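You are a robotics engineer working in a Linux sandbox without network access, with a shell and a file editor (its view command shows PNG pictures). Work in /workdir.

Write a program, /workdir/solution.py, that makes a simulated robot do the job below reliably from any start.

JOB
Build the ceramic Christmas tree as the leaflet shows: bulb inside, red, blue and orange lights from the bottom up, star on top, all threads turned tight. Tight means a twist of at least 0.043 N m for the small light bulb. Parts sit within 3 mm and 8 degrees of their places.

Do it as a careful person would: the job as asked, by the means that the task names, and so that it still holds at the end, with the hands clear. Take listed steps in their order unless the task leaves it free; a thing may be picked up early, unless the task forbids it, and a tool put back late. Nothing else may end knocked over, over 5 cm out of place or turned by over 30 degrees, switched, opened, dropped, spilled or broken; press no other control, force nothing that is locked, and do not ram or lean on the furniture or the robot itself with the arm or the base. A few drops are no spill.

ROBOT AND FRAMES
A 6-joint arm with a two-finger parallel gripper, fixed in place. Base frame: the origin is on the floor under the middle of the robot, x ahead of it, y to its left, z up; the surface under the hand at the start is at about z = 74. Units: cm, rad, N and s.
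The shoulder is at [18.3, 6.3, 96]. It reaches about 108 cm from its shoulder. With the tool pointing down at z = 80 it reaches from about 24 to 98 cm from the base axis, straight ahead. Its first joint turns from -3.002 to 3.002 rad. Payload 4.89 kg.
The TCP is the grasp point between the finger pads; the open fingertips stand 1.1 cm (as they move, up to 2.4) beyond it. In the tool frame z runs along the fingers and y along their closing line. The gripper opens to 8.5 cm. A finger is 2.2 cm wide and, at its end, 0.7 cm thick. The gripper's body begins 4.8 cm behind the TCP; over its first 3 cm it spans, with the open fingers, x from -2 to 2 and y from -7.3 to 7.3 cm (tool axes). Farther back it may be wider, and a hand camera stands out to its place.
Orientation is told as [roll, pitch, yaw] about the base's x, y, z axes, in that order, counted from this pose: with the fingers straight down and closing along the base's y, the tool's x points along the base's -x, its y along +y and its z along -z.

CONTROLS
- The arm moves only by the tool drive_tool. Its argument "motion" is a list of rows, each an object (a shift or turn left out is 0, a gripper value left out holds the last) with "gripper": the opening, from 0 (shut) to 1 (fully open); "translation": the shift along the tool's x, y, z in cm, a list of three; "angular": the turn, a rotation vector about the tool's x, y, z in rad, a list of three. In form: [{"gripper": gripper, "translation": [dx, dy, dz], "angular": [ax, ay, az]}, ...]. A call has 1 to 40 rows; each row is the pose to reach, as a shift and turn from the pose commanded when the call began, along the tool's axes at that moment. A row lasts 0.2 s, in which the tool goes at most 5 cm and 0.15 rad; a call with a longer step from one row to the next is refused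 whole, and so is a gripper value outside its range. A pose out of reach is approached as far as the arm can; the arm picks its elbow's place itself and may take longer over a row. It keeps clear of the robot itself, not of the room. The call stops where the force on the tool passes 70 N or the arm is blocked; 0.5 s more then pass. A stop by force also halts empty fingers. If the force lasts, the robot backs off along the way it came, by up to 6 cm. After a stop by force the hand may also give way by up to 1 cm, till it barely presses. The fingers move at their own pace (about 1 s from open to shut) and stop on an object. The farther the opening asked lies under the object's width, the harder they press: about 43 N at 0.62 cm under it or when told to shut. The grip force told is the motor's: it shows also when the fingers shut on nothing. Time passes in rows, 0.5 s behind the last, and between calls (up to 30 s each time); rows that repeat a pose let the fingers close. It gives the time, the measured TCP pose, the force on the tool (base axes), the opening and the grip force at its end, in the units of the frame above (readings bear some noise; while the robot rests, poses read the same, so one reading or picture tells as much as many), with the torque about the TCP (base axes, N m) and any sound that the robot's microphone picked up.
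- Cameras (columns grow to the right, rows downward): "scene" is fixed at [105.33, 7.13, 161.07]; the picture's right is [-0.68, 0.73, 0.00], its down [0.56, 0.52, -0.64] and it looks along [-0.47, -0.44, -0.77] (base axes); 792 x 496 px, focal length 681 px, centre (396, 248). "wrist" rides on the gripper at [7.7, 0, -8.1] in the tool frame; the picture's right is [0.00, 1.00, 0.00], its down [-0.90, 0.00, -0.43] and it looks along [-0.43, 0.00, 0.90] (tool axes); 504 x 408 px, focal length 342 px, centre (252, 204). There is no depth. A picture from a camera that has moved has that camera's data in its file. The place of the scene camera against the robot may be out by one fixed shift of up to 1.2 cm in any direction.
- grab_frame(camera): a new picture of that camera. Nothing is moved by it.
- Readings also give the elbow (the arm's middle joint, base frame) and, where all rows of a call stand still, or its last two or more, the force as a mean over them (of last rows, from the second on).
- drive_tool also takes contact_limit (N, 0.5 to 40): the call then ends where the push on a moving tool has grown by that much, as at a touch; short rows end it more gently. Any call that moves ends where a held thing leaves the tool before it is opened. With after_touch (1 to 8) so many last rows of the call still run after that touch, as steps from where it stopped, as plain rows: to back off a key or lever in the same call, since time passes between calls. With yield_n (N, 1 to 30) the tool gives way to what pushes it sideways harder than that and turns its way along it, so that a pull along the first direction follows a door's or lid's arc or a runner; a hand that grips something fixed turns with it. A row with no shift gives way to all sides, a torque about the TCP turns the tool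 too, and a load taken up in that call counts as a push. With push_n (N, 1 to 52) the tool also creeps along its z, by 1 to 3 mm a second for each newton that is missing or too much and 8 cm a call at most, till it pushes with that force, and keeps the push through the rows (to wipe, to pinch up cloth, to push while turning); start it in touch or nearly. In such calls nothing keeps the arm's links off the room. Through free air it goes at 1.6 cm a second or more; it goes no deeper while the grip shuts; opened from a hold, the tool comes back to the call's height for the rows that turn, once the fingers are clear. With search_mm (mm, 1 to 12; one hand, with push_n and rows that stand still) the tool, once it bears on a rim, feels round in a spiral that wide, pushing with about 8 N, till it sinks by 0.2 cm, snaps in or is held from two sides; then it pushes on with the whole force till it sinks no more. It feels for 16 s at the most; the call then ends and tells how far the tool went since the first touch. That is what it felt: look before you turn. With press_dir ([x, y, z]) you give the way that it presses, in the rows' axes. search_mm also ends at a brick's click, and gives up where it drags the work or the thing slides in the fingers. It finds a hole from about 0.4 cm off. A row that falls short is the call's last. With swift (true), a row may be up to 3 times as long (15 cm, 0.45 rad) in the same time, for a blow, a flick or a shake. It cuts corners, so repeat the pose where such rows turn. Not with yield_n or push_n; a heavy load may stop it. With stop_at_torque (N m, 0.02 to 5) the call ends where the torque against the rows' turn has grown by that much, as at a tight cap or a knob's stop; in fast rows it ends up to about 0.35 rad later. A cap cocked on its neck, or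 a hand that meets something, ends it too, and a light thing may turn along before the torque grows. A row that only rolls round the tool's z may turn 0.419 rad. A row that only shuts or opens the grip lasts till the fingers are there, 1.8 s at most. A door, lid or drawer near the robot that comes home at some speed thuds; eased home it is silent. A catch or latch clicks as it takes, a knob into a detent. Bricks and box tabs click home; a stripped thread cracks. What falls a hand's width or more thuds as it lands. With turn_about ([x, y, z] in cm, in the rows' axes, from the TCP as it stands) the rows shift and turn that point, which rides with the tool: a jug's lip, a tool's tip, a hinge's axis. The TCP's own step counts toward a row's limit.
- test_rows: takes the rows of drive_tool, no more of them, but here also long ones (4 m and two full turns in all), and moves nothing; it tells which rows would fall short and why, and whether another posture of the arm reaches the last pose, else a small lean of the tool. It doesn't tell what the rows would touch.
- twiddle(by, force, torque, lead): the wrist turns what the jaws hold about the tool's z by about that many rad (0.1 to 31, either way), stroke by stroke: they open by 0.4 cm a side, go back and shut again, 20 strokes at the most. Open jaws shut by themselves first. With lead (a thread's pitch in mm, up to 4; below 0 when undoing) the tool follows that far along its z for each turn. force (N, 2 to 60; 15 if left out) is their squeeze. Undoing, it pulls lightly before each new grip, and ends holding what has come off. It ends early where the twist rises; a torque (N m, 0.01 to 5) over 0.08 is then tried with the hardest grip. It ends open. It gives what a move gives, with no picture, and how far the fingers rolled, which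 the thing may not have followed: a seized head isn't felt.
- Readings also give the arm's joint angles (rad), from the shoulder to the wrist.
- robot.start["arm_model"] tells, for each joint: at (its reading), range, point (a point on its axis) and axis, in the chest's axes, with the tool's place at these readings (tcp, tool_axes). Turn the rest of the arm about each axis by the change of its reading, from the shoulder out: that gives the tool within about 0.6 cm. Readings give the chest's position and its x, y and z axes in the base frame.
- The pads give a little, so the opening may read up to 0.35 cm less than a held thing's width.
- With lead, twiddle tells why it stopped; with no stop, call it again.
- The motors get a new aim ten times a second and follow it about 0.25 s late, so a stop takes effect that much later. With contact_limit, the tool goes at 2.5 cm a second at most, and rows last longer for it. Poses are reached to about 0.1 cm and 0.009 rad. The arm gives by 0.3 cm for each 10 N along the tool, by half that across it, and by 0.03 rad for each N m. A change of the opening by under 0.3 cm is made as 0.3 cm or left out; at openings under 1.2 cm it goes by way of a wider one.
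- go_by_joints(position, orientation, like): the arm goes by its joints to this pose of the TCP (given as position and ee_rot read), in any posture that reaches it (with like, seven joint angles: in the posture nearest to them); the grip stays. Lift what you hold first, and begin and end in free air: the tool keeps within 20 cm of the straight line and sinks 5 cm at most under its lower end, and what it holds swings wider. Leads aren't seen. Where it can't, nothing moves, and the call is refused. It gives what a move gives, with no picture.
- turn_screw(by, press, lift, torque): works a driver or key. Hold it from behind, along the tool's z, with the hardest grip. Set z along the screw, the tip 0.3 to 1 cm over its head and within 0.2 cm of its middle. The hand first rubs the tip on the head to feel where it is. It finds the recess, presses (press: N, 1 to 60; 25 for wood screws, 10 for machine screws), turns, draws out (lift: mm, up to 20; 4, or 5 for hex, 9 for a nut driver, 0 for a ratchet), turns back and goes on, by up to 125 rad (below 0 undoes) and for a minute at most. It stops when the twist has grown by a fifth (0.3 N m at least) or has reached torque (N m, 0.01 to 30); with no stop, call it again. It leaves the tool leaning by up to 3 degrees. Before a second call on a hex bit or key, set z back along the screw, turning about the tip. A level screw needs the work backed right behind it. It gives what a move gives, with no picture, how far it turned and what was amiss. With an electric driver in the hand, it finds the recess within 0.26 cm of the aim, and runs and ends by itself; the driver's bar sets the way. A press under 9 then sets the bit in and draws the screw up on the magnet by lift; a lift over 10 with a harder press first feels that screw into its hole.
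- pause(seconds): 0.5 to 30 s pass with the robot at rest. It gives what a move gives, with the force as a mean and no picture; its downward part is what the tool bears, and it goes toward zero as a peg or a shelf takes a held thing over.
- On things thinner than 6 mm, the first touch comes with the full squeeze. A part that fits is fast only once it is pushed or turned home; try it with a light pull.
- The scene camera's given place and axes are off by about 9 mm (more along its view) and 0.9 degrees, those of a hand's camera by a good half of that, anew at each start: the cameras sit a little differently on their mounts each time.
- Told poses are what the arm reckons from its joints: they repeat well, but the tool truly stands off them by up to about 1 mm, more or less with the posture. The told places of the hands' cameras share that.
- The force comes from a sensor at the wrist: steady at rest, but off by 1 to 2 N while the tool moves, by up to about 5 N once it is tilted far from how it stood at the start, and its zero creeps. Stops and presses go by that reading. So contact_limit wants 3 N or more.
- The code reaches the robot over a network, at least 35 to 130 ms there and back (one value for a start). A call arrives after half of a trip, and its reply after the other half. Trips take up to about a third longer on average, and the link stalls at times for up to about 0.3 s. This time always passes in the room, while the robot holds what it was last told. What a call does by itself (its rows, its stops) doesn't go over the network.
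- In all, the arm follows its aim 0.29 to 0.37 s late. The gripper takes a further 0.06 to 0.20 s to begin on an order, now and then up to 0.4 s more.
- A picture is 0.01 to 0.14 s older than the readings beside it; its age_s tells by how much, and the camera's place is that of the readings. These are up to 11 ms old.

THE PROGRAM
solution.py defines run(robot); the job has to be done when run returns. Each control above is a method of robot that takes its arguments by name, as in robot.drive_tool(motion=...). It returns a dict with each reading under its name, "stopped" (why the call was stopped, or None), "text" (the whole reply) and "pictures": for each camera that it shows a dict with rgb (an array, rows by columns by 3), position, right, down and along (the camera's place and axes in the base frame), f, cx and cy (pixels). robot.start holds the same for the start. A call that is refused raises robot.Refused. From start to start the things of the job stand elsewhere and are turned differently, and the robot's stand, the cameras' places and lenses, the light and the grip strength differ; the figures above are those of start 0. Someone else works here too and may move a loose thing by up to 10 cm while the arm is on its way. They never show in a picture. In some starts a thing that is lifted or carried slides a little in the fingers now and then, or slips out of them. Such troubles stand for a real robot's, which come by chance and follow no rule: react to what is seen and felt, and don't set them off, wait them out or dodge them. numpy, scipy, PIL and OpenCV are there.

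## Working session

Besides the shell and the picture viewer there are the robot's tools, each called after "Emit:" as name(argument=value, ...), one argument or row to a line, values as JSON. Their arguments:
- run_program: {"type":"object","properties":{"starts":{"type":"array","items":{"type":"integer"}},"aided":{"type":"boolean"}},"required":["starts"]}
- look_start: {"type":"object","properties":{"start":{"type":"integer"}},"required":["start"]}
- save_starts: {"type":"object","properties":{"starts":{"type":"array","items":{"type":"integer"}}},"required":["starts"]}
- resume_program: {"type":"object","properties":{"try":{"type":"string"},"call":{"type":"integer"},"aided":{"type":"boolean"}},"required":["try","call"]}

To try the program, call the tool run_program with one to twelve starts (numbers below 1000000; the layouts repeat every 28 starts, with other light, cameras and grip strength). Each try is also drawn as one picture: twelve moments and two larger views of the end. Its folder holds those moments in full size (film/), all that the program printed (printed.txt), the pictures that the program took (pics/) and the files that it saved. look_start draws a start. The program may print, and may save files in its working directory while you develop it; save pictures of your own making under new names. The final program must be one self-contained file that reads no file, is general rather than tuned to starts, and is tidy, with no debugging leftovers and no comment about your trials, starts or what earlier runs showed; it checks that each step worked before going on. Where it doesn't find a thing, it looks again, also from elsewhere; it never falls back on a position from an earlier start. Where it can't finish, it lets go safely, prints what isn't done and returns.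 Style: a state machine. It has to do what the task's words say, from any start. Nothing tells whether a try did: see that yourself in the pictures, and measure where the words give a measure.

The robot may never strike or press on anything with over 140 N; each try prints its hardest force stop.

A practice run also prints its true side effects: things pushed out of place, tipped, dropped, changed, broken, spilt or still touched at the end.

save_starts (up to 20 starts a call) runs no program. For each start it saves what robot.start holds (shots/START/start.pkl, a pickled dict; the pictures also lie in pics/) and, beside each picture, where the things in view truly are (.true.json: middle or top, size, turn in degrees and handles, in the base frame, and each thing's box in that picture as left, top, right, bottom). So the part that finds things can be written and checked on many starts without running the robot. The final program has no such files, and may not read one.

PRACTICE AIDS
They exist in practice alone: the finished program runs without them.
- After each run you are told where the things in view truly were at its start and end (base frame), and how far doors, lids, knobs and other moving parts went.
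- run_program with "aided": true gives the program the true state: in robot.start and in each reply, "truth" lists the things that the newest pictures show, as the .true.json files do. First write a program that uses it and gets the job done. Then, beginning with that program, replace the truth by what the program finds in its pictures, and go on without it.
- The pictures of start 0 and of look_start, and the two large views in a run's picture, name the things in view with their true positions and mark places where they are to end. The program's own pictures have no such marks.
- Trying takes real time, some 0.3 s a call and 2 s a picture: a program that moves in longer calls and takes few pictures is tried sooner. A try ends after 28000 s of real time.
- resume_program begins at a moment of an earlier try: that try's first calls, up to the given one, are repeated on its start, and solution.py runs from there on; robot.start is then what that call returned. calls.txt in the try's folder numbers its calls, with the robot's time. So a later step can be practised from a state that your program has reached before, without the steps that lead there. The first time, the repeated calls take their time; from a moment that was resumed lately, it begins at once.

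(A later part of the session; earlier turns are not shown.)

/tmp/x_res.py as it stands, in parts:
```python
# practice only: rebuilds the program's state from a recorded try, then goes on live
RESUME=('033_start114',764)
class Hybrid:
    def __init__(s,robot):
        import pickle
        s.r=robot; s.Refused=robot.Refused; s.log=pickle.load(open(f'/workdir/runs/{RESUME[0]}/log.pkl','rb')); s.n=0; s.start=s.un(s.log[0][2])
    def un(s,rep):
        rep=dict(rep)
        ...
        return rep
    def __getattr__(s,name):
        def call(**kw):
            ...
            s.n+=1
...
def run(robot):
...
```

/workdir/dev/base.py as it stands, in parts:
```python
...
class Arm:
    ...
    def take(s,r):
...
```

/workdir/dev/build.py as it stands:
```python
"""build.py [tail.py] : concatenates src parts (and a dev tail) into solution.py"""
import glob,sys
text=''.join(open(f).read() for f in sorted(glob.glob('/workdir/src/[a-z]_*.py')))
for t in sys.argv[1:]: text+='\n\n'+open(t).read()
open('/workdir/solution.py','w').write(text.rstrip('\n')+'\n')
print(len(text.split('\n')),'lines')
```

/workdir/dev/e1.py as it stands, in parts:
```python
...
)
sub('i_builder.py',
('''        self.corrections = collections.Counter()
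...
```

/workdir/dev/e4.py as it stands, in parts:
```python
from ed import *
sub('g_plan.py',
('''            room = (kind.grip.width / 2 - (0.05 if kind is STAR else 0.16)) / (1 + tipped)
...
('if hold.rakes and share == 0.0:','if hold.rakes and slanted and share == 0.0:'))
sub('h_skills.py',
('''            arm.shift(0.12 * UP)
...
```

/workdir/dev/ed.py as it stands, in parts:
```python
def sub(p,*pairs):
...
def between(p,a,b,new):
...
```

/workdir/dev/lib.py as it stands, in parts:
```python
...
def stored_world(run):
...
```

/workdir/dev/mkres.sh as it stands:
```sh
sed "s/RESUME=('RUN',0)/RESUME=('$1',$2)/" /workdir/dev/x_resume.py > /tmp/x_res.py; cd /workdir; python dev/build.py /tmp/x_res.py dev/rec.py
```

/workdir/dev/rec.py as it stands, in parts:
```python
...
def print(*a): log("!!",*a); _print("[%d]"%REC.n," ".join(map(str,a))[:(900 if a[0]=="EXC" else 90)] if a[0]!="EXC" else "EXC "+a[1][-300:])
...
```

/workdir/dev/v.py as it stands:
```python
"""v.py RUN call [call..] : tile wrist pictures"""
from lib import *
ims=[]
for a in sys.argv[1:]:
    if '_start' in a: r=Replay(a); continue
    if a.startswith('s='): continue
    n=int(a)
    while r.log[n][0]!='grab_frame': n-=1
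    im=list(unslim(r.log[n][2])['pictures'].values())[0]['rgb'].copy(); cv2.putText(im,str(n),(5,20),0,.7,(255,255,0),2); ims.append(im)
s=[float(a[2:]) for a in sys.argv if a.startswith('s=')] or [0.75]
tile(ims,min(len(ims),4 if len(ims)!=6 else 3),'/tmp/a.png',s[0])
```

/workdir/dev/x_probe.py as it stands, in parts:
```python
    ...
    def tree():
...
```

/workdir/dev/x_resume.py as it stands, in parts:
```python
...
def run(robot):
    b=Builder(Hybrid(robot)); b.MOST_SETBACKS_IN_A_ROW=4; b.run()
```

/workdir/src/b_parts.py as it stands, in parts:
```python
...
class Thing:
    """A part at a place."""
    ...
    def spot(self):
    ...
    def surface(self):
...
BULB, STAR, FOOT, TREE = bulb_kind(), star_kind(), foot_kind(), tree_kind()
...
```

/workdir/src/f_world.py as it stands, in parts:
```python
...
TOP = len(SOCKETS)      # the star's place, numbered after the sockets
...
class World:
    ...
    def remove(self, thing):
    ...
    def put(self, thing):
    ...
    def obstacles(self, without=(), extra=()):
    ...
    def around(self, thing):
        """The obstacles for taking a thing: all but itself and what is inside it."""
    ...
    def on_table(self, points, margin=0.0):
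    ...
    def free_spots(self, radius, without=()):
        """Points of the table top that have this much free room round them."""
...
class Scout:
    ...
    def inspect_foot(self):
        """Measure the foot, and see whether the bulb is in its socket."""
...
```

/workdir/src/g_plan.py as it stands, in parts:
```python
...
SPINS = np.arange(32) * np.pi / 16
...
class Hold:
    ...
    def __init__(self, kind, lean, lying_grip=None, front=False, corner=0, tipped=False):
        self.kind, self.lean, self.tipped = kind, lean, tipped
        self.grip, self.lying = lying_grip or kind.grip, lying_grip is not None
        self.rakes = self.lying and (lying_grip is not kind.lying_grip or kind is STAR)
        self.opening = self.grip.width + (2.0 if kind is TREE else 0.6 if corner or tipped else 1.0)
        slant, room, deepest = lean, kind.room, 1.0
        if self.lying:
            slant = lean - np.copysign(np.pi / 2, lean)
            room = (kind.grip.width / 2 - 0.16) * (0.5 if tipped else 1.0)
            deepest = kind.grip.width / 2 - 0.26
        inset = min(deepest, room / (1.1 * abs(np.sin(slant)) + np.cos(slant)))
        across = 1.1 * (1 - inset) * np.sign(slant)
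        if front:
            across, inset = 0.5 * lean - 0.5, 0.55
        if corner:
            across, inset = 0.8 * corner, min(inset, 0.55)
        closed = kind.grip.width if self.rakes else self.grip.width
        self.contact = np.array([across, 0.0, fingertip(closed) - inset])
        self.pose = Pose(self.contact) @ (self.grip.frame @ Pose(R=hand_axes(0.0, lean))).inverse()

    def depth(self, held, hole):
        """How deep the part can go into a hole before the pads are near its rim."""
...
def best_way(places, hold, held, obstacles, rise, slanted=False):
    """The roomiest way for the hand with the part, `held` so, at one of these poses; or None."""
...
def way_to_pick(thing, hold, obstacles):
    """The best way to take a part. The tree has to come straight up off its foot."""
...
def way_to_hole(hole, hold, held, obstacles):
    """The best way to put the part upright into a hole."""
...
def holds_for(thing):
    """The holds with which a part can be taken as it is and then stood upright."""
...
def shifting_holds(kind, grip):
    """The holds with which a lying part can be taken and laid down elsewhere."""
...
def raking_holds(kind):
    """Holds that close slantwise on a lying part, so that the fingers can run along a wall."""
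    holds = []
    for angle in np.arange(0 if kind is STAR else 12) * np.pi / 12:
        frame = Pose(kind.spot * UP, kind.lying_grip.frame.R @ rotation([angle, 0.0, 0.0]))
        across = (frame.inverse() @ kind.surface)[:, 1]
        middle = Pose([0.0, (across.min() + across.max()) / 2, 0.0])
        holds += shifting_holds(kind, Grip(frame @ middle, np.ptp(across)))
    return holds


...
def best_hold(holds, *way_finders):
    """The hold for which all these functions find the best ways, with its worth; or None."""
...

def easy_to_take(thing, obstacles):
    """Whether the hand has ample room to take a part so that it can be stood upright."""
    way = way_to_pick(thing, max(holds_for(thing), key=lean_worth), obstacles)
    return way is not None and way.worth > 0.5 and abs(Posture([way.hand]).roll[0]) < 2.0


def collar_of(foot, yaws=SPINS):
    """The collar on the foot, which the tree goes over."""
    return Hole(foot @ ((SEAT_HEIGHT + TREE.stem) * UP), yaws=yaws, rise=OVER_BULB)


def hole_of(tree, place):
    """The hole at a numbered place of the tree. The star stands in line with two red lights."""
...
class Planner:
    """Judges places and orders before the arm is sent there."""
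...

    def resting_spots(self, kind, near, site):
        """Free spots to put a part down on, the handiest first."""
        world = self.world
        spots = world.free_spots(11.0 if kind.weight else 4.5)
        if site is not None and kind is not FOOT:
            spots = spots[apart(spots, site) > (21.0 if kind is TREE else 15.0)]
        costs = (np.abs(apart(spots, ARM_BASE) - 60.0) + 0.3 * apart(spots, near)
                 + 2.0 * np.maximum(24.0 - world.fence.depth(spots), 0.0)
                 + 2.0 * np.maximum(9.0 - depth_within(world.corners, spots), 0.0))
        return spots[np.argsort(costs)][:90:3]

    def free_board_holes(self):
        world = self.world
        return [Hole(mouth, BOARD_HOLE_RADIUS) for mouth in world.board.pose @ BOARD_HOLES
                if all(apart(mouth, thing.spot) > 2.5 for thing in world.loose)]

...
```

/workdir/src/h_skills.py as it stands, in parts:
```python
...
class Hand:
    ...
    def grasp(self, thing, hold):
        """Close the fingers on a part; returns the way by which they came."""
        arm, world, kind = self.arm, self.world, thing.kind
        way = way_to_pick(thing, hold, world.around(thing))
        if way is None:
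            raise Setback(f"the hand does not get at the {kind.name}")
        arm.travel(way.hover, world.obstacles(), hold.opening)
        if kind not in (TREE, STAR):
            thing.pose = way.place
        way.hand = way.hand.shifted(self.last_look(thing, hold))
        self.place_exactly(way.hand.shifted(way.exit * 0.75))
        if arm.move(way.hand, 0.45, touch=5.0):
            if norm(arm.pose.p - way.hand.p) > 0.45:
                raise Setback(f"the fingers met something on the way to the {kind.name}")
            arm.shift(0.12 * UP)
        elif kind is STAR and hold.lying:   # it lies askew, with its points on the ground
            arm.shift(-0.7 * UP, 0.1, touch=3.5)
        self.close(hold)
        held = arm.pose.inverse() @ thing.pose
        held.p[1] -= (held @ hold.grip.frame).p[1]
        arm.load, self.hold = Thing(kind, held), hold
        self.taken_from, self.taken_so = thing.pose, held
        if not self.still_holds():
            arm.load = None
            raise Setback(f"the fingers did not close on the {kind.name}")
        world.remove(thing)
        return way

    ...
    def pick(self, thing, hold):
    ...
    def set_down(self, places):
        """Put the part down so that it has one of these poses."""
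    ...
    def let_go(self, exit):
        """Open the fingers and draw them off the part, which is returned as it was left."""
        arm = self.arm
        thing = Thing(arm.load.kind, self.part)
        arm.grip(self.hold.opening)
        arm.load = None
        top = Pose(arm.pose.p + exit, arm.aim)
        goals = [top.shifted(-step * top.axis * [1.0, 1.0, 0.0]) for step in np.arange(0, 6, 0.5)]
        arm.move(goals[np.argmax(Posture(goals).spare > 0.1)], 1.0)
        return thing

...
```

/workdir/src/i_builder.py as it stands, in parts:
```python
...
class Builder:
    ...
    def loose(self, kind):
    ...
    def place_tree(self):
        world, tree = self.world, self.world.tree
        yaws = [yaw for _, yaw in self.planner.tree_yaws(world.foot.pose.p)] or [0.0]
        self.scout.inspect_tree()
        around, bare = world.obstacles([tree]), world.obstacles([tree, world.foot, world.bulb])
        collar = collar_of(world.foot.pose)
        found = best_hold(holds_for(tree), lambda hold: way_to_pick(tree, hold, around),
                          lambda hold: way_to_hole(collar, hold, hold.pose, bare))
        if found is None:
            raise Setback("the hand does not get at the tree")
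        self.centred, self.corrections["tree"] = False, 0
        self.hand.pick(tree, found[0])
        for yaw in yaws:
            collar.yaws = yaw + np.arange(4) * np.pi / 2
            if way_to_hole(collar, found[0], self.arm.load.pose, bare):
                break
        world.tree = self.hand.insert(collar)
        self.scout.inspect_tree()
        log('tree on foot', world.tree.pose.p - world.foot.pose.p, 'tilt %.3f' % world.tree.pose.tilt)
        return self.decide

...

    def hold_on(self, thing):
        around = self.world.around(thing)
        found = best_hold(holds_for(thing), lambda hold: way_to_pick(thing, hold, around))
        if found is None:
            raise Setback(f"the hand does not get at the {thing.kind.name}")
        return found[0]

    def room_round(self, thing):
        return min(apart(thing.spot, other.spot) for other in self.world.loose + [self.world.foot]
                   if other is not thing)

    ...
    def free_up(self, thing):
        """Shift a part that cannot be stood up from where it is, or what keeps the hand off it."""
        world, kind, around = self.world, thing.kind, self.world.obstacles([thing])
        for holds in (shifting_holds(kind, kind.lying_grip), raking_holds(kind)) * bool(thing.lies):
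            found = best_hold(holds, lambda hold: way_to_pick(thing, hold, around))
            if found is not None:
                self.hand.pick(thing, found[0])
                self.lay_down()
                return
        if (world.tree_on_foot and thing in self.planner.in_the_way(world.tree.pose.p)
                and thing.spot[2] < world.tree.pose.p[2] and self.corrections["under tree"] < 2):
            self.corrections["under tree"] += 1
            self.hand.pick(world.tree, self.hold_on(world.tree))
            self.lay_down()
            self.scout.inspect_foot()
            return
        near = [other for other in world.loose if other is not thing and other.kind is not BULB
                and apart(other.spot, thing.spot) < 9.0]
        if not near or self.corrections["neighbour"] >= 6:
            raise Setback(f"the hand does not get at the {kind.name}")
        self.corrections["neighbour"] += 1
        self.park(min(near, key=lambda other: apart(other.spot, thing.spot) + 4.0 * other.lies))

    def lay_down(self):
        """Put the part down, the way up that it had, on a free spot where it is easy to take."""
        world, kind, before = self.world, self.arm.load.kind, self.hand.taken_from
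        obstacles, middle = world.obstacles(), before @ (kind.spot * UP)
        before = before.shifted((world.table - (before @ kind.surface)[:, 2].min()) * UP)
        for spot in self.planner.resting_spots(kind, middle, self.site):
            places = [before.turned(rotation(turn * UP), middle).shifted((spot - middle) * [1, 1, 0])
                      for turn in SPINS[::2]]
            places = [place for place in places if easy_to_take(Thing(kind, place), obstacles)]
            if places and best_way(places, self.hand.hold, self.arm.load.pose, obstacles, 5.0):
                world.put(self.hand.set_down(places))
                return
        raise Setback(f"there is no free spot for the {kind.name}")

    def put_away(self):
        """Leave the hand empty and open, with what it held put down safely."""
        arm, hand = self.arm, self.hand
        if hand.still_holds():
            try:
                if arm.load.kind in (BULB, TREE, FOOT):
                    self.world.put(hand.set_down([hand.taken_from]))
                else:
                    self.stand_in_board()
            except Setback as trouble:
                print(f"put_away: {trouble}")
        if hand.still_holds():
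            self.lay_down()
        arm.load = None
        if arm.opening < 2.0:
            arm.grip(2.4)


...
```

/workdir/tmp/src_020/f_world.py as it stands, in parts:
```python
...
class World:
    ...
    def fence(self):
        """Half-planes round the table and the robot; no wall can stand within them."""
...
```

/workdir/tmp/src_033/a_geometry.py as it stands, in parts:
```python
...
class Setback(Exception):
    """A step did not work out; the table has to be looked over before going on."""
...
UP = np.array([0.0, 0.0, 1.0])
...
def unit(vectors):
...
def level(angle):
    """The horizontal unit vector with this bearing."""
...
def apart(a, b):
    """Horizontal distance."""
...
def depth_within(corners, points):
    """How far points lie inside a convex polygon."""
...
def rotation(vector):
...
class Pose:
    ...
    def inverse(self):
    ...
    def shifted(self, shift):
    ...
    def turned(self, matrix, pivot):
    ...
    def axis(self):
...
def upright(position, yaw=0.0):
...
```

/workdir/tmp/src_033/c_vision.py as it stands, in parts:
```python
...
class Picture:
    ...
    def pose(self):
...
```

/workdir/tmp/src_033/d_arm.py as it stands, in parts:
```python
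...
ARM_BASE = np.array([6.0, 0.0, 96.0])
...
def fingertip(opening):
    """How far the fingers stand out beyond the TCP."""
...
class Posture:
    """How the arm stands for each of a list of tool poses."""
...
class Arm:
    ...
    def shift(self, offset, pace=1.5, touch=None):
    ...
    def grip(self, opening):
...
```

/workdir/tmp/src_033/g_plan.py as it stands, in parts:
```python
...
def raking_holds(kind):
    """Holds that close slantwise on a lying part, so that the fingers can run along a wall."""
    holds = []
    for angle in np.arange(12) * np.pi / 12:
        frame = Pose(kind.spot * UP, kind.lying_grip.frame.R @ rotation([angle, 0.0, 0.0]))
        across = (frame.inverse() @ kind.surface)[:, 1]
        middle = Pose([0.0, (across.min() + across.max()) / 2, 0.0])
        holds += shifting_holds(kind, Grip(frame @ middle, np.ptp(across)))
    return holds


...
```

```bash
cd /workdir/dev; python calls.py 036_start114 7 32 star; cat ../runs/036_start114/log.txt | grep -v "^\[0\]" | head -30 | cut -c1-200; python v.py 036_start114 $(python calls.py 036_start114 7 26 | grep pic | cut -d' ' -f1) s=1
```

```text
7 drive 2  g2.34 [48.78, -30.1, 76.36] 2.92 17.3 [-1.4, 0.3, 3.3] 
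8 drive 8   [48.7, -30.01, 82.05] 2.92 17.6 [-1.2, 0.7, -0.2] 
9 drive 34   [61.49, -48.65, 102.3] 2.88 17.6 [0.7, 2.4, 0.8] 
10 pic [([63.2, -49.2, 103.1], 60.0, 1, [99.7, 106.5])]
11 drive 4   [61.33, -48.85, 100.62] 2.88 17.4 [0.3, 1.7, 1.2] 
12 drive 3   [61.33, -48.84, 100.63] 2.88 17.3 [0.4, 1.6, 1.5] 
13 drive 3   [61.44, -48.8, 100.75] 2.88 17.3 [0.5, 1.9, 0.6] 
14 drive 3   [61.45, -48.76, 100.62] 2.88 17.5 [0.6, 2.3, 0.6] 
15 drive 3   [61.31, -48.73, 100.64] 2.88 18.0 [0.5, 1.5, 0.9] 
16 drive 3   [61.34, -48.84, 100.63] 2.88 17.6 [0.4, 2.2, 0.3] 
17 drive 18 4.0  [61.41, -48.79, 99.75] 2.88 18.3 [0.6, 1.9, 0.7] stopped in row 9: the force on the tool 
18 drive 4   [61.4, -48.8, 100.04] 2.88 17.8 [0.3, 1.9, 0.9] 
19 drive 14 4.0  [61.38, -48.78, 98.87] 2.88 17.9 [0.9, 1.5, 2.4] stopped in row 11: the force on the tool
20 drive 2  g3.94 [61.39, -48.78, 98.87] 3.96 0.0 [0.8, 1.6, 1.3] 
21 drive 6   [61.41, -48.78, 102.25] 3.96 0.1 [1.0, 1.8, 1.0] 
22 pic [([63.1, -49.4, 102.1], 59.0, 1, [98.7, 105.4])]
23 drive 40   [55.44, -51.53, 107.64] 3.96 0.1 [-0.6, 0.9, -0.7] 
24 drive 2  g8.50 [55.44, -51.53, 107.64] 8.5 0.1 [-0.5, 1.1, -0.5] 
25 pic [([48.9, -42.7, 76.6], 134.0, 90, [75.5, 77.7])]
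26 drive 13   [60.37, -44.76, 107.81] 8.5 0.2 [-0.5, 1.0, 0.4] 
27 pic [([48.9, -42.7, 76.6], 134.0, 90, [75.5, 77.7])]
28 drive 15   [69.67, -45.65, 106.25] 8.5 0.0 [-0.1, 0.0, 0.7] 
29 pic [([48.9, -42.7, 76.6], 134.0, 90, [75.5, 77.7])]
30 drive 23   [65.88, -49.52, 107.23] 8.5 0.1 [-1.1, 0.0, -0.6] 
31 drive 15   [63.79, -51.66, 107.79] 8.5 0.1 [-1.1, 1.1, -0.1] 
32 pic [([48.9, -42.7, 76.6], 134.0, 90, [75.5, 77.7])]
[10] held star [-0.    0.04  0.12] turn [-0.02 -0.    0.  ] share 0.78 0.75
[19] insert star lean 1.5707963267948966 miss [0. 0.] sunk 1.18/1.15 now [-0.    0.01] tilt 0.02 F [0.9 1.5 2.4]
[22] STATE decide
[22] STATE check
[32] !! check: a part is missing from the tree
[32] STATE recover
[32] STATE survey
[67] STATE decide
[67] STATE fit_star
[90] held star [-0.    0.04  0.11] turn [0.03 0.   0.06] share 0.71 0.71
[93] held star [-0.    0.04  0.13] turn [ 0.03 -0.    0.06] share 0.72 0.71
[95] insert star lean 1.5707963267948966 miss [0. 0.] sunk 1.21/1.13 now [ 0.08 -0.02] tilt 0.00 F [1.2 1.6 2.4]
[98] STATE decide
[98] STATE check
[105] !! check: a part is missing from the tree
[105] STATE recover
[105] STATE survey
[143] STATE decide
[143] STATE fit_star
[155] !! fit_star: the hand does not get at the star
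[156] !! Not done: star (place 13).
```

View /tmp/a.png

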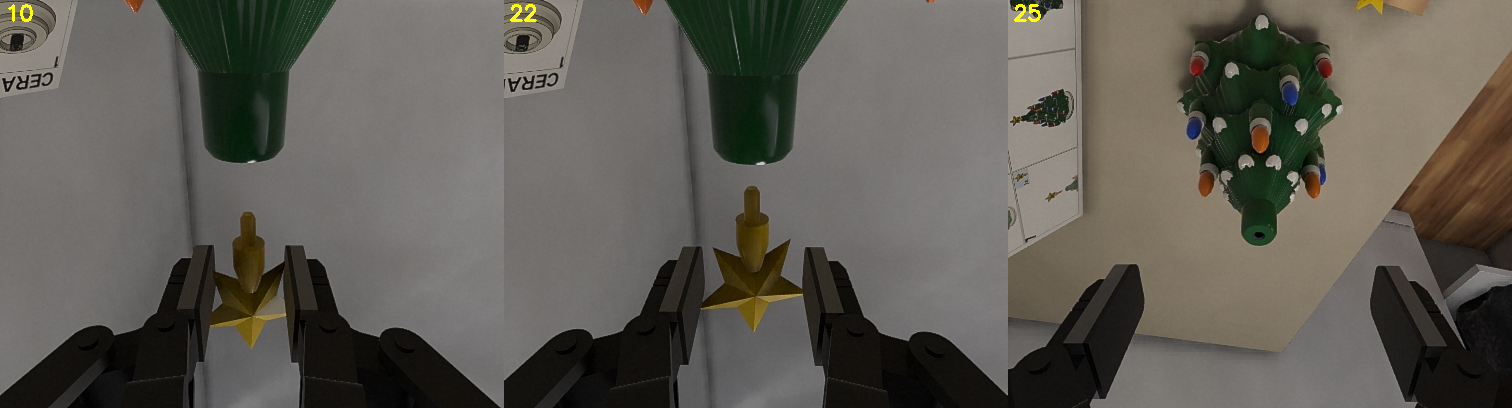

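```bash
cd /workdir/dev; cat > e5.py <<'EOF'
from ed import *
sub('g_plan.py',
('''        self.opening = self.grip.width + (2.0 if kind is TREE else 0.6 if corner or tipped else 1.0)
''','''        self.opening = self.grip.width + (2.0 if kind is TREE else 0.6 if corner or tipped else 1.0)
        self.release = 6.0 if kind is STAR and self.lying else self.opening     # past its points
'''))
sub('h_skills.py',('arm.grip(self.hold.opening)','arm.grip(self.hold.release)'))
EOF
python e5.py; cat > r14.py <<'EOF'
from lib import *
w=stored_world('033_start114_764'); star=w.loose[0]; p0=star.pose; s0=star.spot
rng=np.random.default_rng(0); hole=hole_of(w.tree.pose,TOP)
for n in range(30):
    while True:
        r=rng.uniform(9,22); spot=w.foot.pose.p+r*level(rng.uniform(-np.pi,np.pi)); spot[2]=s0[2]
        star.pose=p0.turned(rotation(rng.uniform(-np.pi,np.pi)*UP),s0).shifted(spot-s0)
        ar=w.obstacles([star])
        if ar.points.query(star.surface)[0].min()>0.35 and w.on_table(spot,3) and w.fence.depth(spot)>3: break
    direct=way_to_pick(star,holds_for(star)[0],ar) is not None
    ok=[round(h.lean,1) for h in shifting_holds(STAR,STAR.lying_grip) if way_to_pick(star,h,ar)]
    print('r %.1f'%r,(spot-w.foot.pose.p)[:2],'radial %.1f'%(star.pose.axis@unit((spot-w.foot.pose.p)*[1,1,0])),direct,len(ok),'near %.1f'%ar.points.query(star.surface)[0].min())
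EOF
python r14.py
```

```text
r 17.3 [  2.14 -17.15] radial 0.5 True 7 near 1.0
r 16.9 [ 2.17 16.75] radial 0.7 True 14 near 6.3
r 21.2 [-8.51 19.37] radial 0.0 True 16 near 5.4
r 11.3 [-7.36  8.55] radial -0.1 False 0 near 1.7
r 12.9 [11.4  -6.02] radial -0.5 False 0 near 2.9
r 17.0 [ 12.66 -11.35] radial -0.5 False 2 near 6.2
r 21.8 [ 8.57 19.99] radial 1.0 True 11 near 9.2
r 17.9 [ 13.75 -11.54] radial 0.3 False 0 near 7.1
r 18.4 [18.15  2.92] radial 0.6 False 1 near 7.7
r 13.7 [12.3   5.93] radial 0.4 False 0 near 3.9
r 16.7 [  8.78 -14.24] radial 0.8 False 0 near 4.5
r 12.1 [-8.64  8.48] radial 0.1 False 0 near 1.7
r 14.3 [ -4.53 -13.52] radial 1.0 False 4 near 1.8
r 16.5 [  4.98 -15.78] radial -0.9 False 2 near 1.5
r 10.4 [7.14 7.52] radial -0.6 False 0 near 0.7
r 14.5 [10.58  9.96] radial -0.9 True 5 near 4.5
r 21.3 [20.67 -5.3 ] radial -0.6 False 0 near 10.7
r 15.5 [15.2   2.83] radial -0.4 False 0 near 5.1
r 14.4 [ 1.4  14.32] radial 1.0 False 7 near 3.6
r 21.1 [-20.63   4.21] radial 0.8 False 0 near 0.8
r 20.2 [-20.09   2.38] radial 1.0 False 0 near 0.8
r 19.7 [19.54 -2.47] radial 0.4 False 0 near 10.0
r 19.4 [-17.23   8.98] radial -0.8 False 0 near 0.7
r 16.0 [14.98 -5.63] radial -1.0 False 0 near 5.1
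r 18.9 [18.79  1.51] radial -1.0 False 0 near 7.5
r 13.5 [12.2  -5.71] radial -0.8 False 0 near 3.7
r 16.3 [  0.91 -16.28] radial 1.0 False 2 near 1.7
r 12.7 [10.93  6.57] radial 1.0 False 5 near 1.9
r 19.5 [18.13  7.24] radial 0.2 False 3 near 8.8
r 14.4 [-5.96 13.07] radial 0.7 False 4 near 4.4
```

```bash
cd /workdir/dev; cat > e6.py <<'EOF'
from ed import *
sub('g_plan.py',('np.arange(0 if kind is STAR else 12)','np.arange(12)'))
sub('h_skills.py',
('''            arm.shift(-0.7 * UP, 0.1, touch=3.5)
''','''            arm.shift(-1.5 * UP, 0.1, touch=3.5)
            arm.shift((fingertip(kind.lying_grip.width) - fingertip(hold.opening) - 0.1) * UP)
'''))
sub('g_plan.py',('self.release = 6.0 if kind is STAR and self.lying else self.opening     # past its points',
 'self.release = max(self.opening, 6.0 if kind is STAR and self.lying else 0.0)'))
EOF
python e6.py; sed -i 's/ok=\[round(h.lean,1) for h in shifting_holds(STAR,STAR.lying_grip) if/ok=[round(h.lean,1) for h in shifting_holds(STAR,STAR.lying_grip)+raking_holds(STAR) if/' r14.py; python r14.py | awk '{print $2,$(NF-3),$(NF-2)}' | tr '\n' ';'; ./mkres.sh 033_start114 764
```

```text
17.3 True 18;16.9 True 174;21.2 True 172;11.3 False 14;12.9 False 0;17.0 False 7;21.8 True 170;17.9 False 4;18.4 False 12;13.7 False 14;16.7 False 10;12.1 False 5;14.3 False 32;16.5 False 66;10.4 False 15;14.5 True 74;21.3 False 0;15.5 False 16;14.4 False 69;21.1 False 0;20.2 False 0;19.7 False 1;19.4 False 0;16.0 False 0;18.9 False 15;13.5 False 2;16.3 False 67;12.7 False 25;19.5 False 33;14.4 False 88;2626 lines
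```

Emit:
resume_program(
  try="033_start114",
  call=764,
  aided=true,
)

```text
start 114: the program ran to its end; ended at 1771 s after 28 calls; force stops 0; side effects: none; picture: runs/037_start114/film.png
truly, at the start (base frame, cm): ceramic tree foot middle [67.4, -51.9, 76.8], turned 24.0 degrees; ceramic tree middle [94.4, -48.7, 83.9], turned 167.0 degrees; red peg light middle [55.8, -36.0, 75.9], turned -8.0 degrees; red peg light middle [63.6, -34.9, 75.9], turned 44.0 degrees; red peg light middle [47.0, -51.0, 76.7], turned -146.0 degrees; red peg light middle [36.3, -29.9, 75.9], turned -142.0 degrees; blue peg light middle [29.4, -57.0, 75.9], turned -166.0 degrees; blue peg light middle [56.8, -65.1, 75.9], turned -16.0 degrees; blue peg light middle [80.6, -47.5, 75.9], turned 61.0 degrees; blue peg light middle [28.1, -45.9, 75.9], turned 169.0 degrees; orange peg light middle [44.9, -60.5, 75.9], turned 113.0 degrees; orange peg light middle [25.3, -40.0, 75.9], turned -27.0 degrees; orange peg light middle [30.0, -27.3, 75.9], turned 107.0 degrees; orange peg light middle [61.9, -27.2, 75.9], turned -148.0 degrees; tree star middle [51.2, -60.1, 78.1], turned -176.0 degrees; small light bulb middle [47.4, -29.4, 75.1], turned 145.0 degrees
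truly, at the end (base frame, cm): ceramic tree middle [63.1, -49.4, 87.5], turned 150.0 degrees; red peg light middle [67.3, -42.2, 81.9], turned -82.0 degrees; red peg light middle [55.9, -45.2, 81.9], turned 59.0 degrees; red peg light middle [70.3, -53.5, 81.9], turned 44.0 degrees; red peg light middle [59.0, -56.6, 81.9], turned 3.0 degrees; blue peg light middle [64.0, -43.1, 86.9], turned -94.0 degrees; blue peg light middle [69.3, -50.2, 86.9], turned -146.0 degrees; blue peg light middle [56.9, -48.6, 86.9], turned -175.0 degrees; blue peg light middle [62.3, -55.7, 86.9], turned 49.0 degrees; orange peg light middle [58.9, -50.5, 91.5], turned -177.0 degrees; orange peg light middle [62.0, -45.1, 91.5], turned 30.0 degrees; orange peg light middle [64.3, -53.7, 91.5], turned -144.0 degrees; orange peg light middle [67.3, -48.3, 91.5], turned 81.0 degrees; tree star middle [63.1, -49.4, 99.6], turned 59.0 degrees; star holder middle [51.2, -60.1, 75.0], turned -176.0 degrees; tree leaflet middle [69.7, -79.9, 87.3], turned 176.0 degrees
[0] insert_bulb: the arm stopped: PRACTICE DROP
[0] fit_light: the arm stopped: PRACTICE DROP
[0] fit_light: the arm stopped: PRACTICE DROP
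[0] fit_light: the arm stopped: PRACTICE DROP
[0] fit_star: the arm stopped: PRACTICE DROP
[28] The tree is built.
cpu 93 calls 28
```

```bash
cd /workdir/dev; sed -i 's/b.MOST_SETBACKS_IN_A_ROW=4/b.MOST_SETBACKS_IN_A_ROW=5/' x_resume.py; ./mkres.sh 033_start132 735
```

```text
2626 lines
```

Emit:
resume_program(
  try="033_start132",
  call=735,
  aided=true,
)

```text
start 132: the program ran to its end; ended at 1665 s after 14 calls; force stops 0; side effects: none; picture: runs/038_start132/film.png
truly, at the start (base frame, cm): ceramic tree foot middle [65.2, -60.9, 76.8], turned -173.0 degrees; ceramic tree middle [87.1, -53.7, 83.9], turned 168.0 degrees; red peg light middle [54.3, -58.6, 75.9], turned -18.0 degrees; red peg light middle [52.4, -63.8, 75.9], turned 30.0 degrees; red peg light middle [49.0, -74.5, 75.9], turned -41.0 degrees; red peg light middle [20.9, -62.8, 75.9], turned -58.0 degrees; blue peg light middle [20.9, -51.5, 75.9], turned 2.0 degrees; blue peg light middle [50.1, -57.7, 75.9], turned -11.0 degrees; blue peg light middle [51.9, -46.9, 75.9], turned -62.0 degrees; blue peg light middle [60.2, -45.3, 75.9], turned 162.0 degrees; orange peg light middle [38.3, -61.4, 76.6], turned 87.0 degrees; orange peg light middle [62.1, -74.6, 75.9], turned -52.0 degrees; orange peg light middle [45.3, -43.0, 75.9], turned 131.0 degrees; orange peg light middle [28.6, -78.8, 75.9], turned -90.0 degrees; tree star middle [42.3, -68.0, 78.1], turned 152.0 degrees; small light bulb middle [19.9, -39.7, 75.1], turned -58.0 degrees
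truly, at the end (base frame, cm): ceramic tree foot middle [64.2, -52.0, 76.8], turned -169.0 degrees; ceramic tree middle [64.1, -52.0, 87.5], turned 149.0 degrees; red peg light middle [71.3, -56.2, 81.9], turned 127.0 degrees; red peg light middle [56.9, -47.7, 81.9], turned 67.0 degrees; red peg light middle [68.4, -44.8, 81.9], turned -95.0 degrees; red peg light middle [59.8, -59.1, 81.9], turned 113.0 degrees; blue peg light middle [63.2, -58.3, 86.9], turned 154.0 degrees; blue peg light middle [65.0, -45.7, 86.9], turned -41.0 degrees; blue peg light middle [59.0, -45.5, 74.6], turned -75.0 degrees; blue peg light middle [57.9, -51.1, 86.9], turned 164.0 degrees; orange peg light middle [29.4, -58.2, 76.7], turned 42.0 degrees; orange peg light middle [62.1, -74.6, 75.9], turned -52.0 degrees; orange peg light middle [45.3, -43.0, 75.9], turned 131.0 degrees; tree star middle [42.3, -68.0, 78.1], turned 152.0 degrees; star holder middle [42.3, -68.0, 75.0], turned 152.0 degrees; peg light holder middle [36.4, -53.5, 75.0], turned 178.0 degrees
[0] insert_bulb: the arm stopped: PRACTICE DROP
[0] fit_light: the arm stopped: PRACTICE DROP
[0] fit_light: the red light is not where it was
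[0] fit_light: the arm stopped: PRACTICE DROP
[0] fit_light: the blue light is not where it was
[0] fit_light: the arm stopped: PRACTICE DROP
[9] fit_light: there is no free spot for the tree
[9] put_away: the hand does not get at the place for the tree
[9] recover: there is no free spot for the tree
[9] put_away: the hand does not get at the place for the tree
[9] recover: there is no free spot for the tree
[9] put_away: the hand does not get at the place for the tree
[9] give_up: there is no free spot for the tree
[14] Not done: tree on its foot, blue light (place 8), orange light (place 9), orange light (pl
cpu 145 calls 14
```

```bash
cd /workdir/dev; cat > r15.py <<'EOF'
from lib import *
w=stored_world('033_start132_735'); P=Planner(w); tree=w.tree
ar=w.around(tree); hold=best_hold(holds_for(tree),lambda h: way_to_pick(tree,h,ar))[0]; way=way_to_pick(tree,hold,ar)
held=way.hand.inverse()@tree.pose; print(hold.lean)
w.remove(tree); ob=w.obstacles(); before=tree.pose; middle=before.p.copy(); before=before.shifted((w.table-(before@TREE.surface)[:,2].min())*UP)
print(w.corners, len(w.free_spots(11.)))
for spot in P.resting_spots(TREE,middle,w.foot.pose.p):
    places=[before.turned(rotation(t*UP),middle).shifted((spot-middle)*[1,1,0]) for t in SPINS[::2]]
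    th=Thing(TREE,places[0]); ws=[way_to_pick(th,h,ob) for h in holds_for(th)]
    print(spot,'%.0f'%apart(spot,ARM_BASE),[None if x is None else round(x.worth,1) for x in ws],best_way(places,hold,held,ob,5.0) is not None)
EOF
python r15.py | head -24
```

```text
0.0
[[ 127.25  -35.  ]
 [   1.25  -33.  ]
 [  -0.25 -102.  ]
 [ 126.75 -103.  ]] 572
[ 16.25 -59.5   73.96] 60 [None, None, np.float64(1.1), np.float64(1.1), np.float64(1.1), np.float64(1.1), np.float64(1.1), np.float64(1.1)] False
[ 16.25 -56.5   73.96] 57 [None, None, np.float64(1.1), np.float64(1.1), np.float64(1.1), np.float64(1.1), np.float64(1.1), np.float64(1.1)] False
[ 14.75 -58.    73.96] 59 [None, None, np.float64(1.1), np.float64(1.1), np.float64(1.1), np.float64(1.1), np.float64(1.1), np.float64(1.1)] False
[ 14.75 -61.    73.96] 62 [None, None, np.float64(1.1), np.float64(1.1), np.float64(1.1), np.float64(1.1), np.float64(1.1), np.float64(1.1)] False
[ 14.75 -62.5   73.96] 63 [None, None, np.float64(1.1), np.float64(1.1), np.float64(1.1), np.float64(1.1), np.float64(1.1), np.float64(1.1)] False
[ 85.25 -47.5   73.96] 92 [None, np.float64(0.9), np.float64(1.1), np.float64(1.1), np.float64(1.1), np.float64(1.1), np.float64(1.1), np.float64(1.1)] False
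[ 16.25 -67.    73.96] 68 [None, None, np.float64(1.1), np.float64(1.1), np.float64(1.1), np.float64(1.1), np.float64(1.1), np.float64(1.1)] False
[ 13.25 -58.    73.96] 58 [None, None, np.float64(1.1), np.float64(1.1), np.float64(1.1), np.float64(1.1), np.float64(1.1), np.float64(1.1)] False
[ 86.75 -47.5   73.96] 94 [None, None, np.float64(1.1), np.float64(1.1), np.float64(1.1), np.float64(1.1), np.float64(1.1), np.float64(1.1)] False
[ 86.75 -49.    73.96] 94 [None, None, np.float64(1.1), np.float64(1.1), np.float64(1.1), np.float64(1.1), np.float64(1.1), np.float64(1.1)] False
[ 13.25 -62.5   73.96] 63 [None, None, np.float64(1.1), np.float64(1.1), np.float64(1.1), np.float64(1.1), np.float64(1.1), np.float64(1.1)] False
[ 85.25 -53.5   73.96] 96 [None, None, np.float64(1.0), np.float64(1.1), np.float64(1.1), np.float64(1.1), np.float64(1.1), np.float64(1.1)] False
[ 88.25 -47.5   73.96] 95 [None, None, np.float64(1.1), np.float64(1.1), np.float64(1.1), np.float64(1.1), np.float64(1.1), np.float64(1.1)] False
[ 88.25 -49.    73.96] 96 [None, None, np.float64(1.0), np.float64(1.1), np.float64(1.1), np.float64(1.1), np.float64(1.1), np.float64(1.1)] False
[ 13.25 -64.    73.96] 64 [None, None, np.float64(1.1), np.float64(1.1), np.float64(1.1), np.float64(1.1), np.float64(1.1), np.float64(1.1)] False
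[ 88.25 -50.5   73.96] 97 [None, None, np.float64(1.0), np.float64(1.1), np.float64(1.1), np.float64(1.1), np.float64(1.1), np.float64(1.1)] False
[ 16.25 -47.5   73.96] 49 [None, None, np.float64(1.1), np.float64(1.1), np.float64(1.1), np.float64(1.1), np.float64(1.1), np.float64(1.1)] False
[ 86.75 -55.    73.96] 98 [None, None, np.float64(0.9), np.float64(1.1), np.float64(1.1), np.float64(1.1), np.float64(1.1), np.float64(1.1)] False
[ 13.25 -65.5   73.96] 66 [None, None, np.float64(1.1), np.float64(1.1), np.float64(1.1), np.float64(1.1), np.float64(1.1), np.float64(1.1)] False
```

```bash
cd /workdir/dev; cat > e7.py <<'EOF'
from ed import *
between('g_plan.py','def easy_to_take','def collar_of','''def easy_to_take(thing, obstacles):
    """Whether the hand has ample room to take a part so that it can be stood upright."""
    holds = [max(holds_for(thing), key=lean_worth)] if thing.lies else holds_for(thing)
    ways = (way_to_pick(thing, hold, obstacles) for hold in holds)
    return any(way and way.worth > 0.5 and abs(Posture([way.hand]).roll[0]) < 2.0 for way in ways)


''')
between('g_plan.py','    def resting_spots','    def free_board_holes','''    def way_to_rest(self, thing, hold, held, site):
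        """A way to put a part down, the same way up, on a free spot where it is easy to take."""
        world, kind = self.world, thing.kind
        spots = world.free_spots(11.0 if kind.weight else 4.5)
        if site is not None and kind is not FOOT:
            spots = spots[apart(spots, site) > (21.0 if kind is TREE else 15.0)]
        costs = (np.abs(apart(spots, ARM_BASE) - 60.0) + 0.3 * apart(spots, thing.spot)
                 + 2.0 * np.maximum(24.0 - world.fence.depth(spots), 0.0)
                 + 2.0 * np.maximum(9.0 - depth_within(world.corners, spots), 0.0))
        obstacles = world.obstacles([thing])
        for spot in spots[np.argsort(costs)][:90:3]:
            shift = spot - np.r_[thing.spot[:2], thing.surface[:, 2].min()]
            places = [thing.pose.turned(rotation(turn * UP), thing.spot).shifted(shift)
                      for turn in SPINS[::2]]
            if best_way(places, hold, held, obstacles, 5.0) is None:
                continue
            places = [place for place in places if easy_to_take(Thing(kind, place), obstacles)]
            way = best_way(places, hold, held, obstacles, 5.0) if places else None
            if way is not None:
                return way
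        return None

''')
between('i_builder.py','    def lay_down','    def put_away','''    def lay_down(self):
        """Put the part in the fingers down on a free spot, the way up that it had."""
        hand, load = self.hand, self.arm.load
        way = self.planner.way_to_rest(Thing(load.kind, hand.taken_from), hand.hold, load.pose,
                                       self.site)
        if way is None:
            raise Setback(f"there is no free spot for the {load.kind.name}")
        self.world.put(hand.set_down([way.place]))

''')
between('i_builder.py','    def hold_on','    def room_round','''    def hold_on(self, thing, *way_finders):
        """The best hold to take a thing with, for which these functions find their ways too."""
        around = self.world.around(thing)
        found = best_hold(holds_for(thing), lambda hold: way_to_pick(thing, hold, around),
                          *way_finders)
        if found is None:
            raise Setback(f"the hand does not get at the {thing.kind.name}")
        return found[0]

''')
sub('i_builder.py',
('''            self.hand.pick(world.tree, self.hold_on(world.tree))
            self.lay_down()
            self.scout.inspect_foot()
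            return
''','''            self.lift_tree_off()
            return
'''),
('''    def lay_down(self):
''','''    def lift_tree_off(self):
        tree = self.world.tree
        hold = self.hold_on(tree, lambda hold: self.planner.way_to_rest(tree, hold, hold.pose,
                                                                        self.site))
        self.hand.pick(tree, hold)
        self.lay_down()
        self.scout.inspect_foot()

    def lay_down(self):
'''),
('''        around, bare = world.obstacles([tree]), world.obstacles([tree, world.foot, world.bulb])
        collar = collar_of(world.foot.pose)
        found = best_hold(holds_for(tree), lambda hold: way_to_pick(tree, hold, around),
                          lambda hold: way_to_hole(collar, hold, hold.pose, bare))
        if found is None:
            raise Setback("the hand does not get at the tree")
        self.centred, self.corrections["tree"] = False, 0
        self.hand.pick(tree, found[0])
''','''        collar, bare = collar_of(world.foot.pose), world.obstacles([tree, world.foot, world.bulb])
        hold = self.hold_on(tree, lambda hold: way_to_hole(collar, hold, hold.pose, bare))
        self.centred, self.corrections["tree"] = False, 0
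        self.hand.pick(tree, hold)
'''),
('if way_to_hole(collar, found[0], self.arm.load.pose, bare):','if way_to_hole(collar, hold, self.arm.load.pose, bare):'))
EOF
python e7.py; grep -n "resting_spots" ../src/*.py; ./mkres.sh 033_start132 735
```

```text
2637 lines
```

Emit:
resume_program(
  try="033_start132",
  call=735,
  aided=true,
)

```text
start 132: the program ran to its end; ended at 2333 s after 342 calls; force stops 0; side effects: none; picture: runs/039_start132/film.png
truly, at the start (base frame, cm): ceramic tree foot middle [65.2, -60.9, 76.8], turned -173.0 degrees; ceramic tree middle [87.1, -53.7, 83.9], turned 168.0 degrees; red peg light middle [54.3, -58.6, 75.9], turned -18.0 degrees; red peg light middle [52.4, -63.8, 75.9], turned 30.0 degrees; red peg light middle [49.0, -74.5, 75.9], turned -41.0 degrees; red peg light middle [20.9, -62.8, 75.9], turned -58.0 degrees; blue peg light middle [20.9, -51.5, 75.9], turned 2.0 degrees; blue peg light middle [50.1, -57.7, 75.9], turned -11.0 degrees; blue peg light middle [51.9, -46.9, 75.9], turned -62.0 degrees; blue peg light middle [60.2, -45.3, 75.9], turned 162.0 degrees; orange peg light middle [38.3, -61.4, 76.6], turned 87.0 degrees; orange peg light middle [62.1, -74.6, 75.9], turned -52.0 degrees; orange peg light middle [45.3, -43.0, 75.9], turned 131.0 degrees; orange peg light middle [28.6, -78.8, 75.9], turned -90.0 degrees; tree star middle [42.3, -68.0, 78.1], turned 152.0 degrees; small light bulb middle [19.9, -39.7, 75.1], turned -58.0 degrees
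truly, at the end (base frame, cm): ceramic tree foot middle [64.3, -52.3, 76.8], turned -167.0 degrees; ceramic tree middle [64.3, -52.4, 87.5], turned 120.0 degrees; red peg light middle [68.5, -59.6, 81.9], turned 97.0 degrees; red peg light middle [60.1, -45.2, 81.9], turned 38.0 degrees; red peg light middle [71.5, -48.2, 81.9], turned -124.0 degrees; red peg light middle [57.1, -56.6, 81.9], turned 84.0 degrees; blue peg light middle [60.5, -57.4, 86.9], turned 125.0 degrees; blue peg light middle [68.2, -47.4, 86.9], turned -70.0 degrees; blue peg light middle [69.3, -56.2, 86.9], turned 161.0 degrees; blue peg light middle [59.3, -48.5, 86.9], turned 135.0 degrees; orange peg light middle [68.6, -53.5, 91.5], turned -94.0 degrees; orange peg light middle [63.2, -56.7, 91.5], turned 80.0 degrees; orange peg light middle [60.0, -51.2, 91.5], turned 174.0 degrees; orange peg light middle [65.4, -48.1, 91.5], turned -116.0 degrees; tree star middle [64.3, -52.4, 99.6], turned 120.0 degrees; tree leaflet middle [69.9, -88.3, 87.3], turned 176.0 degrees
[0] insert_bulb: the arm stopped: PRACTICE DROP
[0] fit_light: the arm stopped: PRACTICE DROP
[0] fit_light: the red light is not where it was
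[0] fit_light: the arm stopped: PRACTICE DROP
[0] fit_light: the blue light is not where it was
[0] fit_light: the arm stopped: PRACTICE DROP
[28] make_room: the hand does not get at the blue light
[87] make_room: the blue light did not come along
[342] The tree is built.
cpu 170 calls 342
```

```bash
cd /workdir/dev; grep -v "^\[0\]" ../runs/039_start132/log.txt | head -40 | cut -c1-170; python calls.py 039_start132 76 90 "blue" | cut -c1-150
```

```text
[11] held tree [ 0.01 -0.   -0.05] tilt 0.002 yaw 0.01 n 3 share 0.72
[15] set_down tree [-0.07 -0.03 -0.06] tilt 0.00 F [ 1.4  0.2 -1.9]
[24] STATE decide
[24] STATE make_room
[28] !! make_room: the hand does not get at the blue light
[28] STATE recover
[28] STATE survey
[73] STATE decide
[73] STATE make_room
[87] !! make_room: the blue light did not come along
[87] STATE recover
[88] STATE survey
[132] STATE decide
[132] STATE make_room
[145] held blue light [0.   0.04 0.  ] turn [-0.  0.  0.] share 0.82 0.82
[150] insert blue light lean 0.85 miss [0. 0.] sunk 0.69/0.54 now [ 0.03 -0.06] tilt 0.00 F [-0.3 -2.1  1.9]
[153] STATE decide
[153] STATE place_tree
[171] held tree [ 0.   -0.02  0.  ] tilt 0.002 yaw 0.00 n 3 share 0.68
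[174] held tree [ 0.07 -0.05 -0.05] tilt 0.007 yaw 0.01 n 2 share 0.67
[177] insert tree lean 0.4 miss [0. 0.] sunk 1.12/1.15 now [0.05 0.01] tilt 0.01 F [ 0.  -0.7 -1.8]
[189] tree on foot [ 0.03 -0.03  3.62] tilt 0.004
[189] STATE decide
[189] STATE centre_tree
[189] STATE decide
[189] STATE fit_light
[203] held blue light [-0.   -0.   -0.01] turn [ 0.01  0.   -0.  ] share 0.65 0.65
[205] insert blue light lean 0.12 miss [0. 0.] sunk 1.20/1.15 now [-0.01  0.01] tilt 0.01 F [0.1 0.5 1.8]
[208] STATE decide
[208] STATE fit_light
[227] held orange light [0.   0.02 0.04] turn [-0.01 -0.    0.  ] share 0.75 0.76
[229] insert orange light lean 0.12 miss [0. 0.] sunk 1.19/1.15 now [ 0.03 -0.01] tilt 0.02 F [-0.1 -0.2  2. ]
[232] STATE decide
[232] STATE fit_light
[247] held orange light [0.   0.05 0.03] turn [-0. -0. -0.] share 0.61 0.59
[249] insert orange light lean 0.12 miss [0. 0.] sunk 1.21/1.15 now [-0.04 -0.04] tilt 0.00 F [ 0.5 -0.5  1.4]
[252] STATE decide
[252] STATE fit_light
[269] held orange light [-0.   -0.    0.04] turn [-0. -0.  0.] share 0.70 0.73
[271] insert orange light lean 0.12 miss [0. 0.] sunk 1.14/1.15 now [-0.   -0.03] tilt 0.00 F [0.6 0.7 1.2]
76 drive 18   [58.69, -46.01, 82.71] 8.51 0.1 [0.2, -0.1, 0.5] 
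77 pic [([9.9, -58.7, 83.3], 64.0, 0, [81.4, 85.2]), ([59.0, -45.5, 74.6], -75.0, 90, [73.8, 75.4]), ([17.1, -53.3, 83.3], 74.0, 0, [81.4, 85.2])]
78 drive 2  g3.43 [58.69, -46.01, 82.71] 3.41 0.1 [0.0, 0.0, 0.5] 
79 drive 18   [58.16, -44.92, 82.1] 3.41 0.2 [0.4, 0.0, 0.4] 
80 pic [([9.9, -58.7, 83.3], 64.0, 0, [81.4, 85.2]), ([59.0, -45.5, 74.6], -75.0, 90, [73.8, 75.4]), ([17.1, -53.3, 83.3], 74.0, 0, [81.4, 85.2])]
81 drive 4   [58.16, -44.92, 80.68] 3.41 0.0 [0.5, 0.6, 0.5] 
82 drive 12 5.0  [58.25, -44.88, 76.65] 3.41 0.0 [0.5, 0.0, 0.6] 
83 drive 2  g2.30 [58.25, -44.88, 76.66] 2.29 0.1 [0.4, 0.1, 0.7] 
84 drive 2  g1.90 [58.25, -44.88, 76.65] 1.87 0.1 [0.4, 0.1, 0.6] 
85 drive 2  g1.50 [58.24, -44.85, 76.66] 1.67 3.6 [-0.3, 1.3, 0.8] 
86 drive 2  g1.10 [58.21, -44.7, 76.64] 1.56 16.2 [-1.0, 5.0, 1.1] 
87 drive 8   [58.27, -45.01, 82.18] 1.28 22.0 [0.5, -0.1, 0.2] 
88 drive 2  g2.40 [58.2, -45.07, 82.19] 2.4 0.0 [0.3, -0.1, 0.4] 
89 drive 21   [58.3, -45.02, 107.66] 2.4 0.1 [0.4, 0.4, 0.8] 
90 drive 3   [58.32, -45.05, 108.89] 2.4 0.0 [0.4, 0.2, 0.1] 
```

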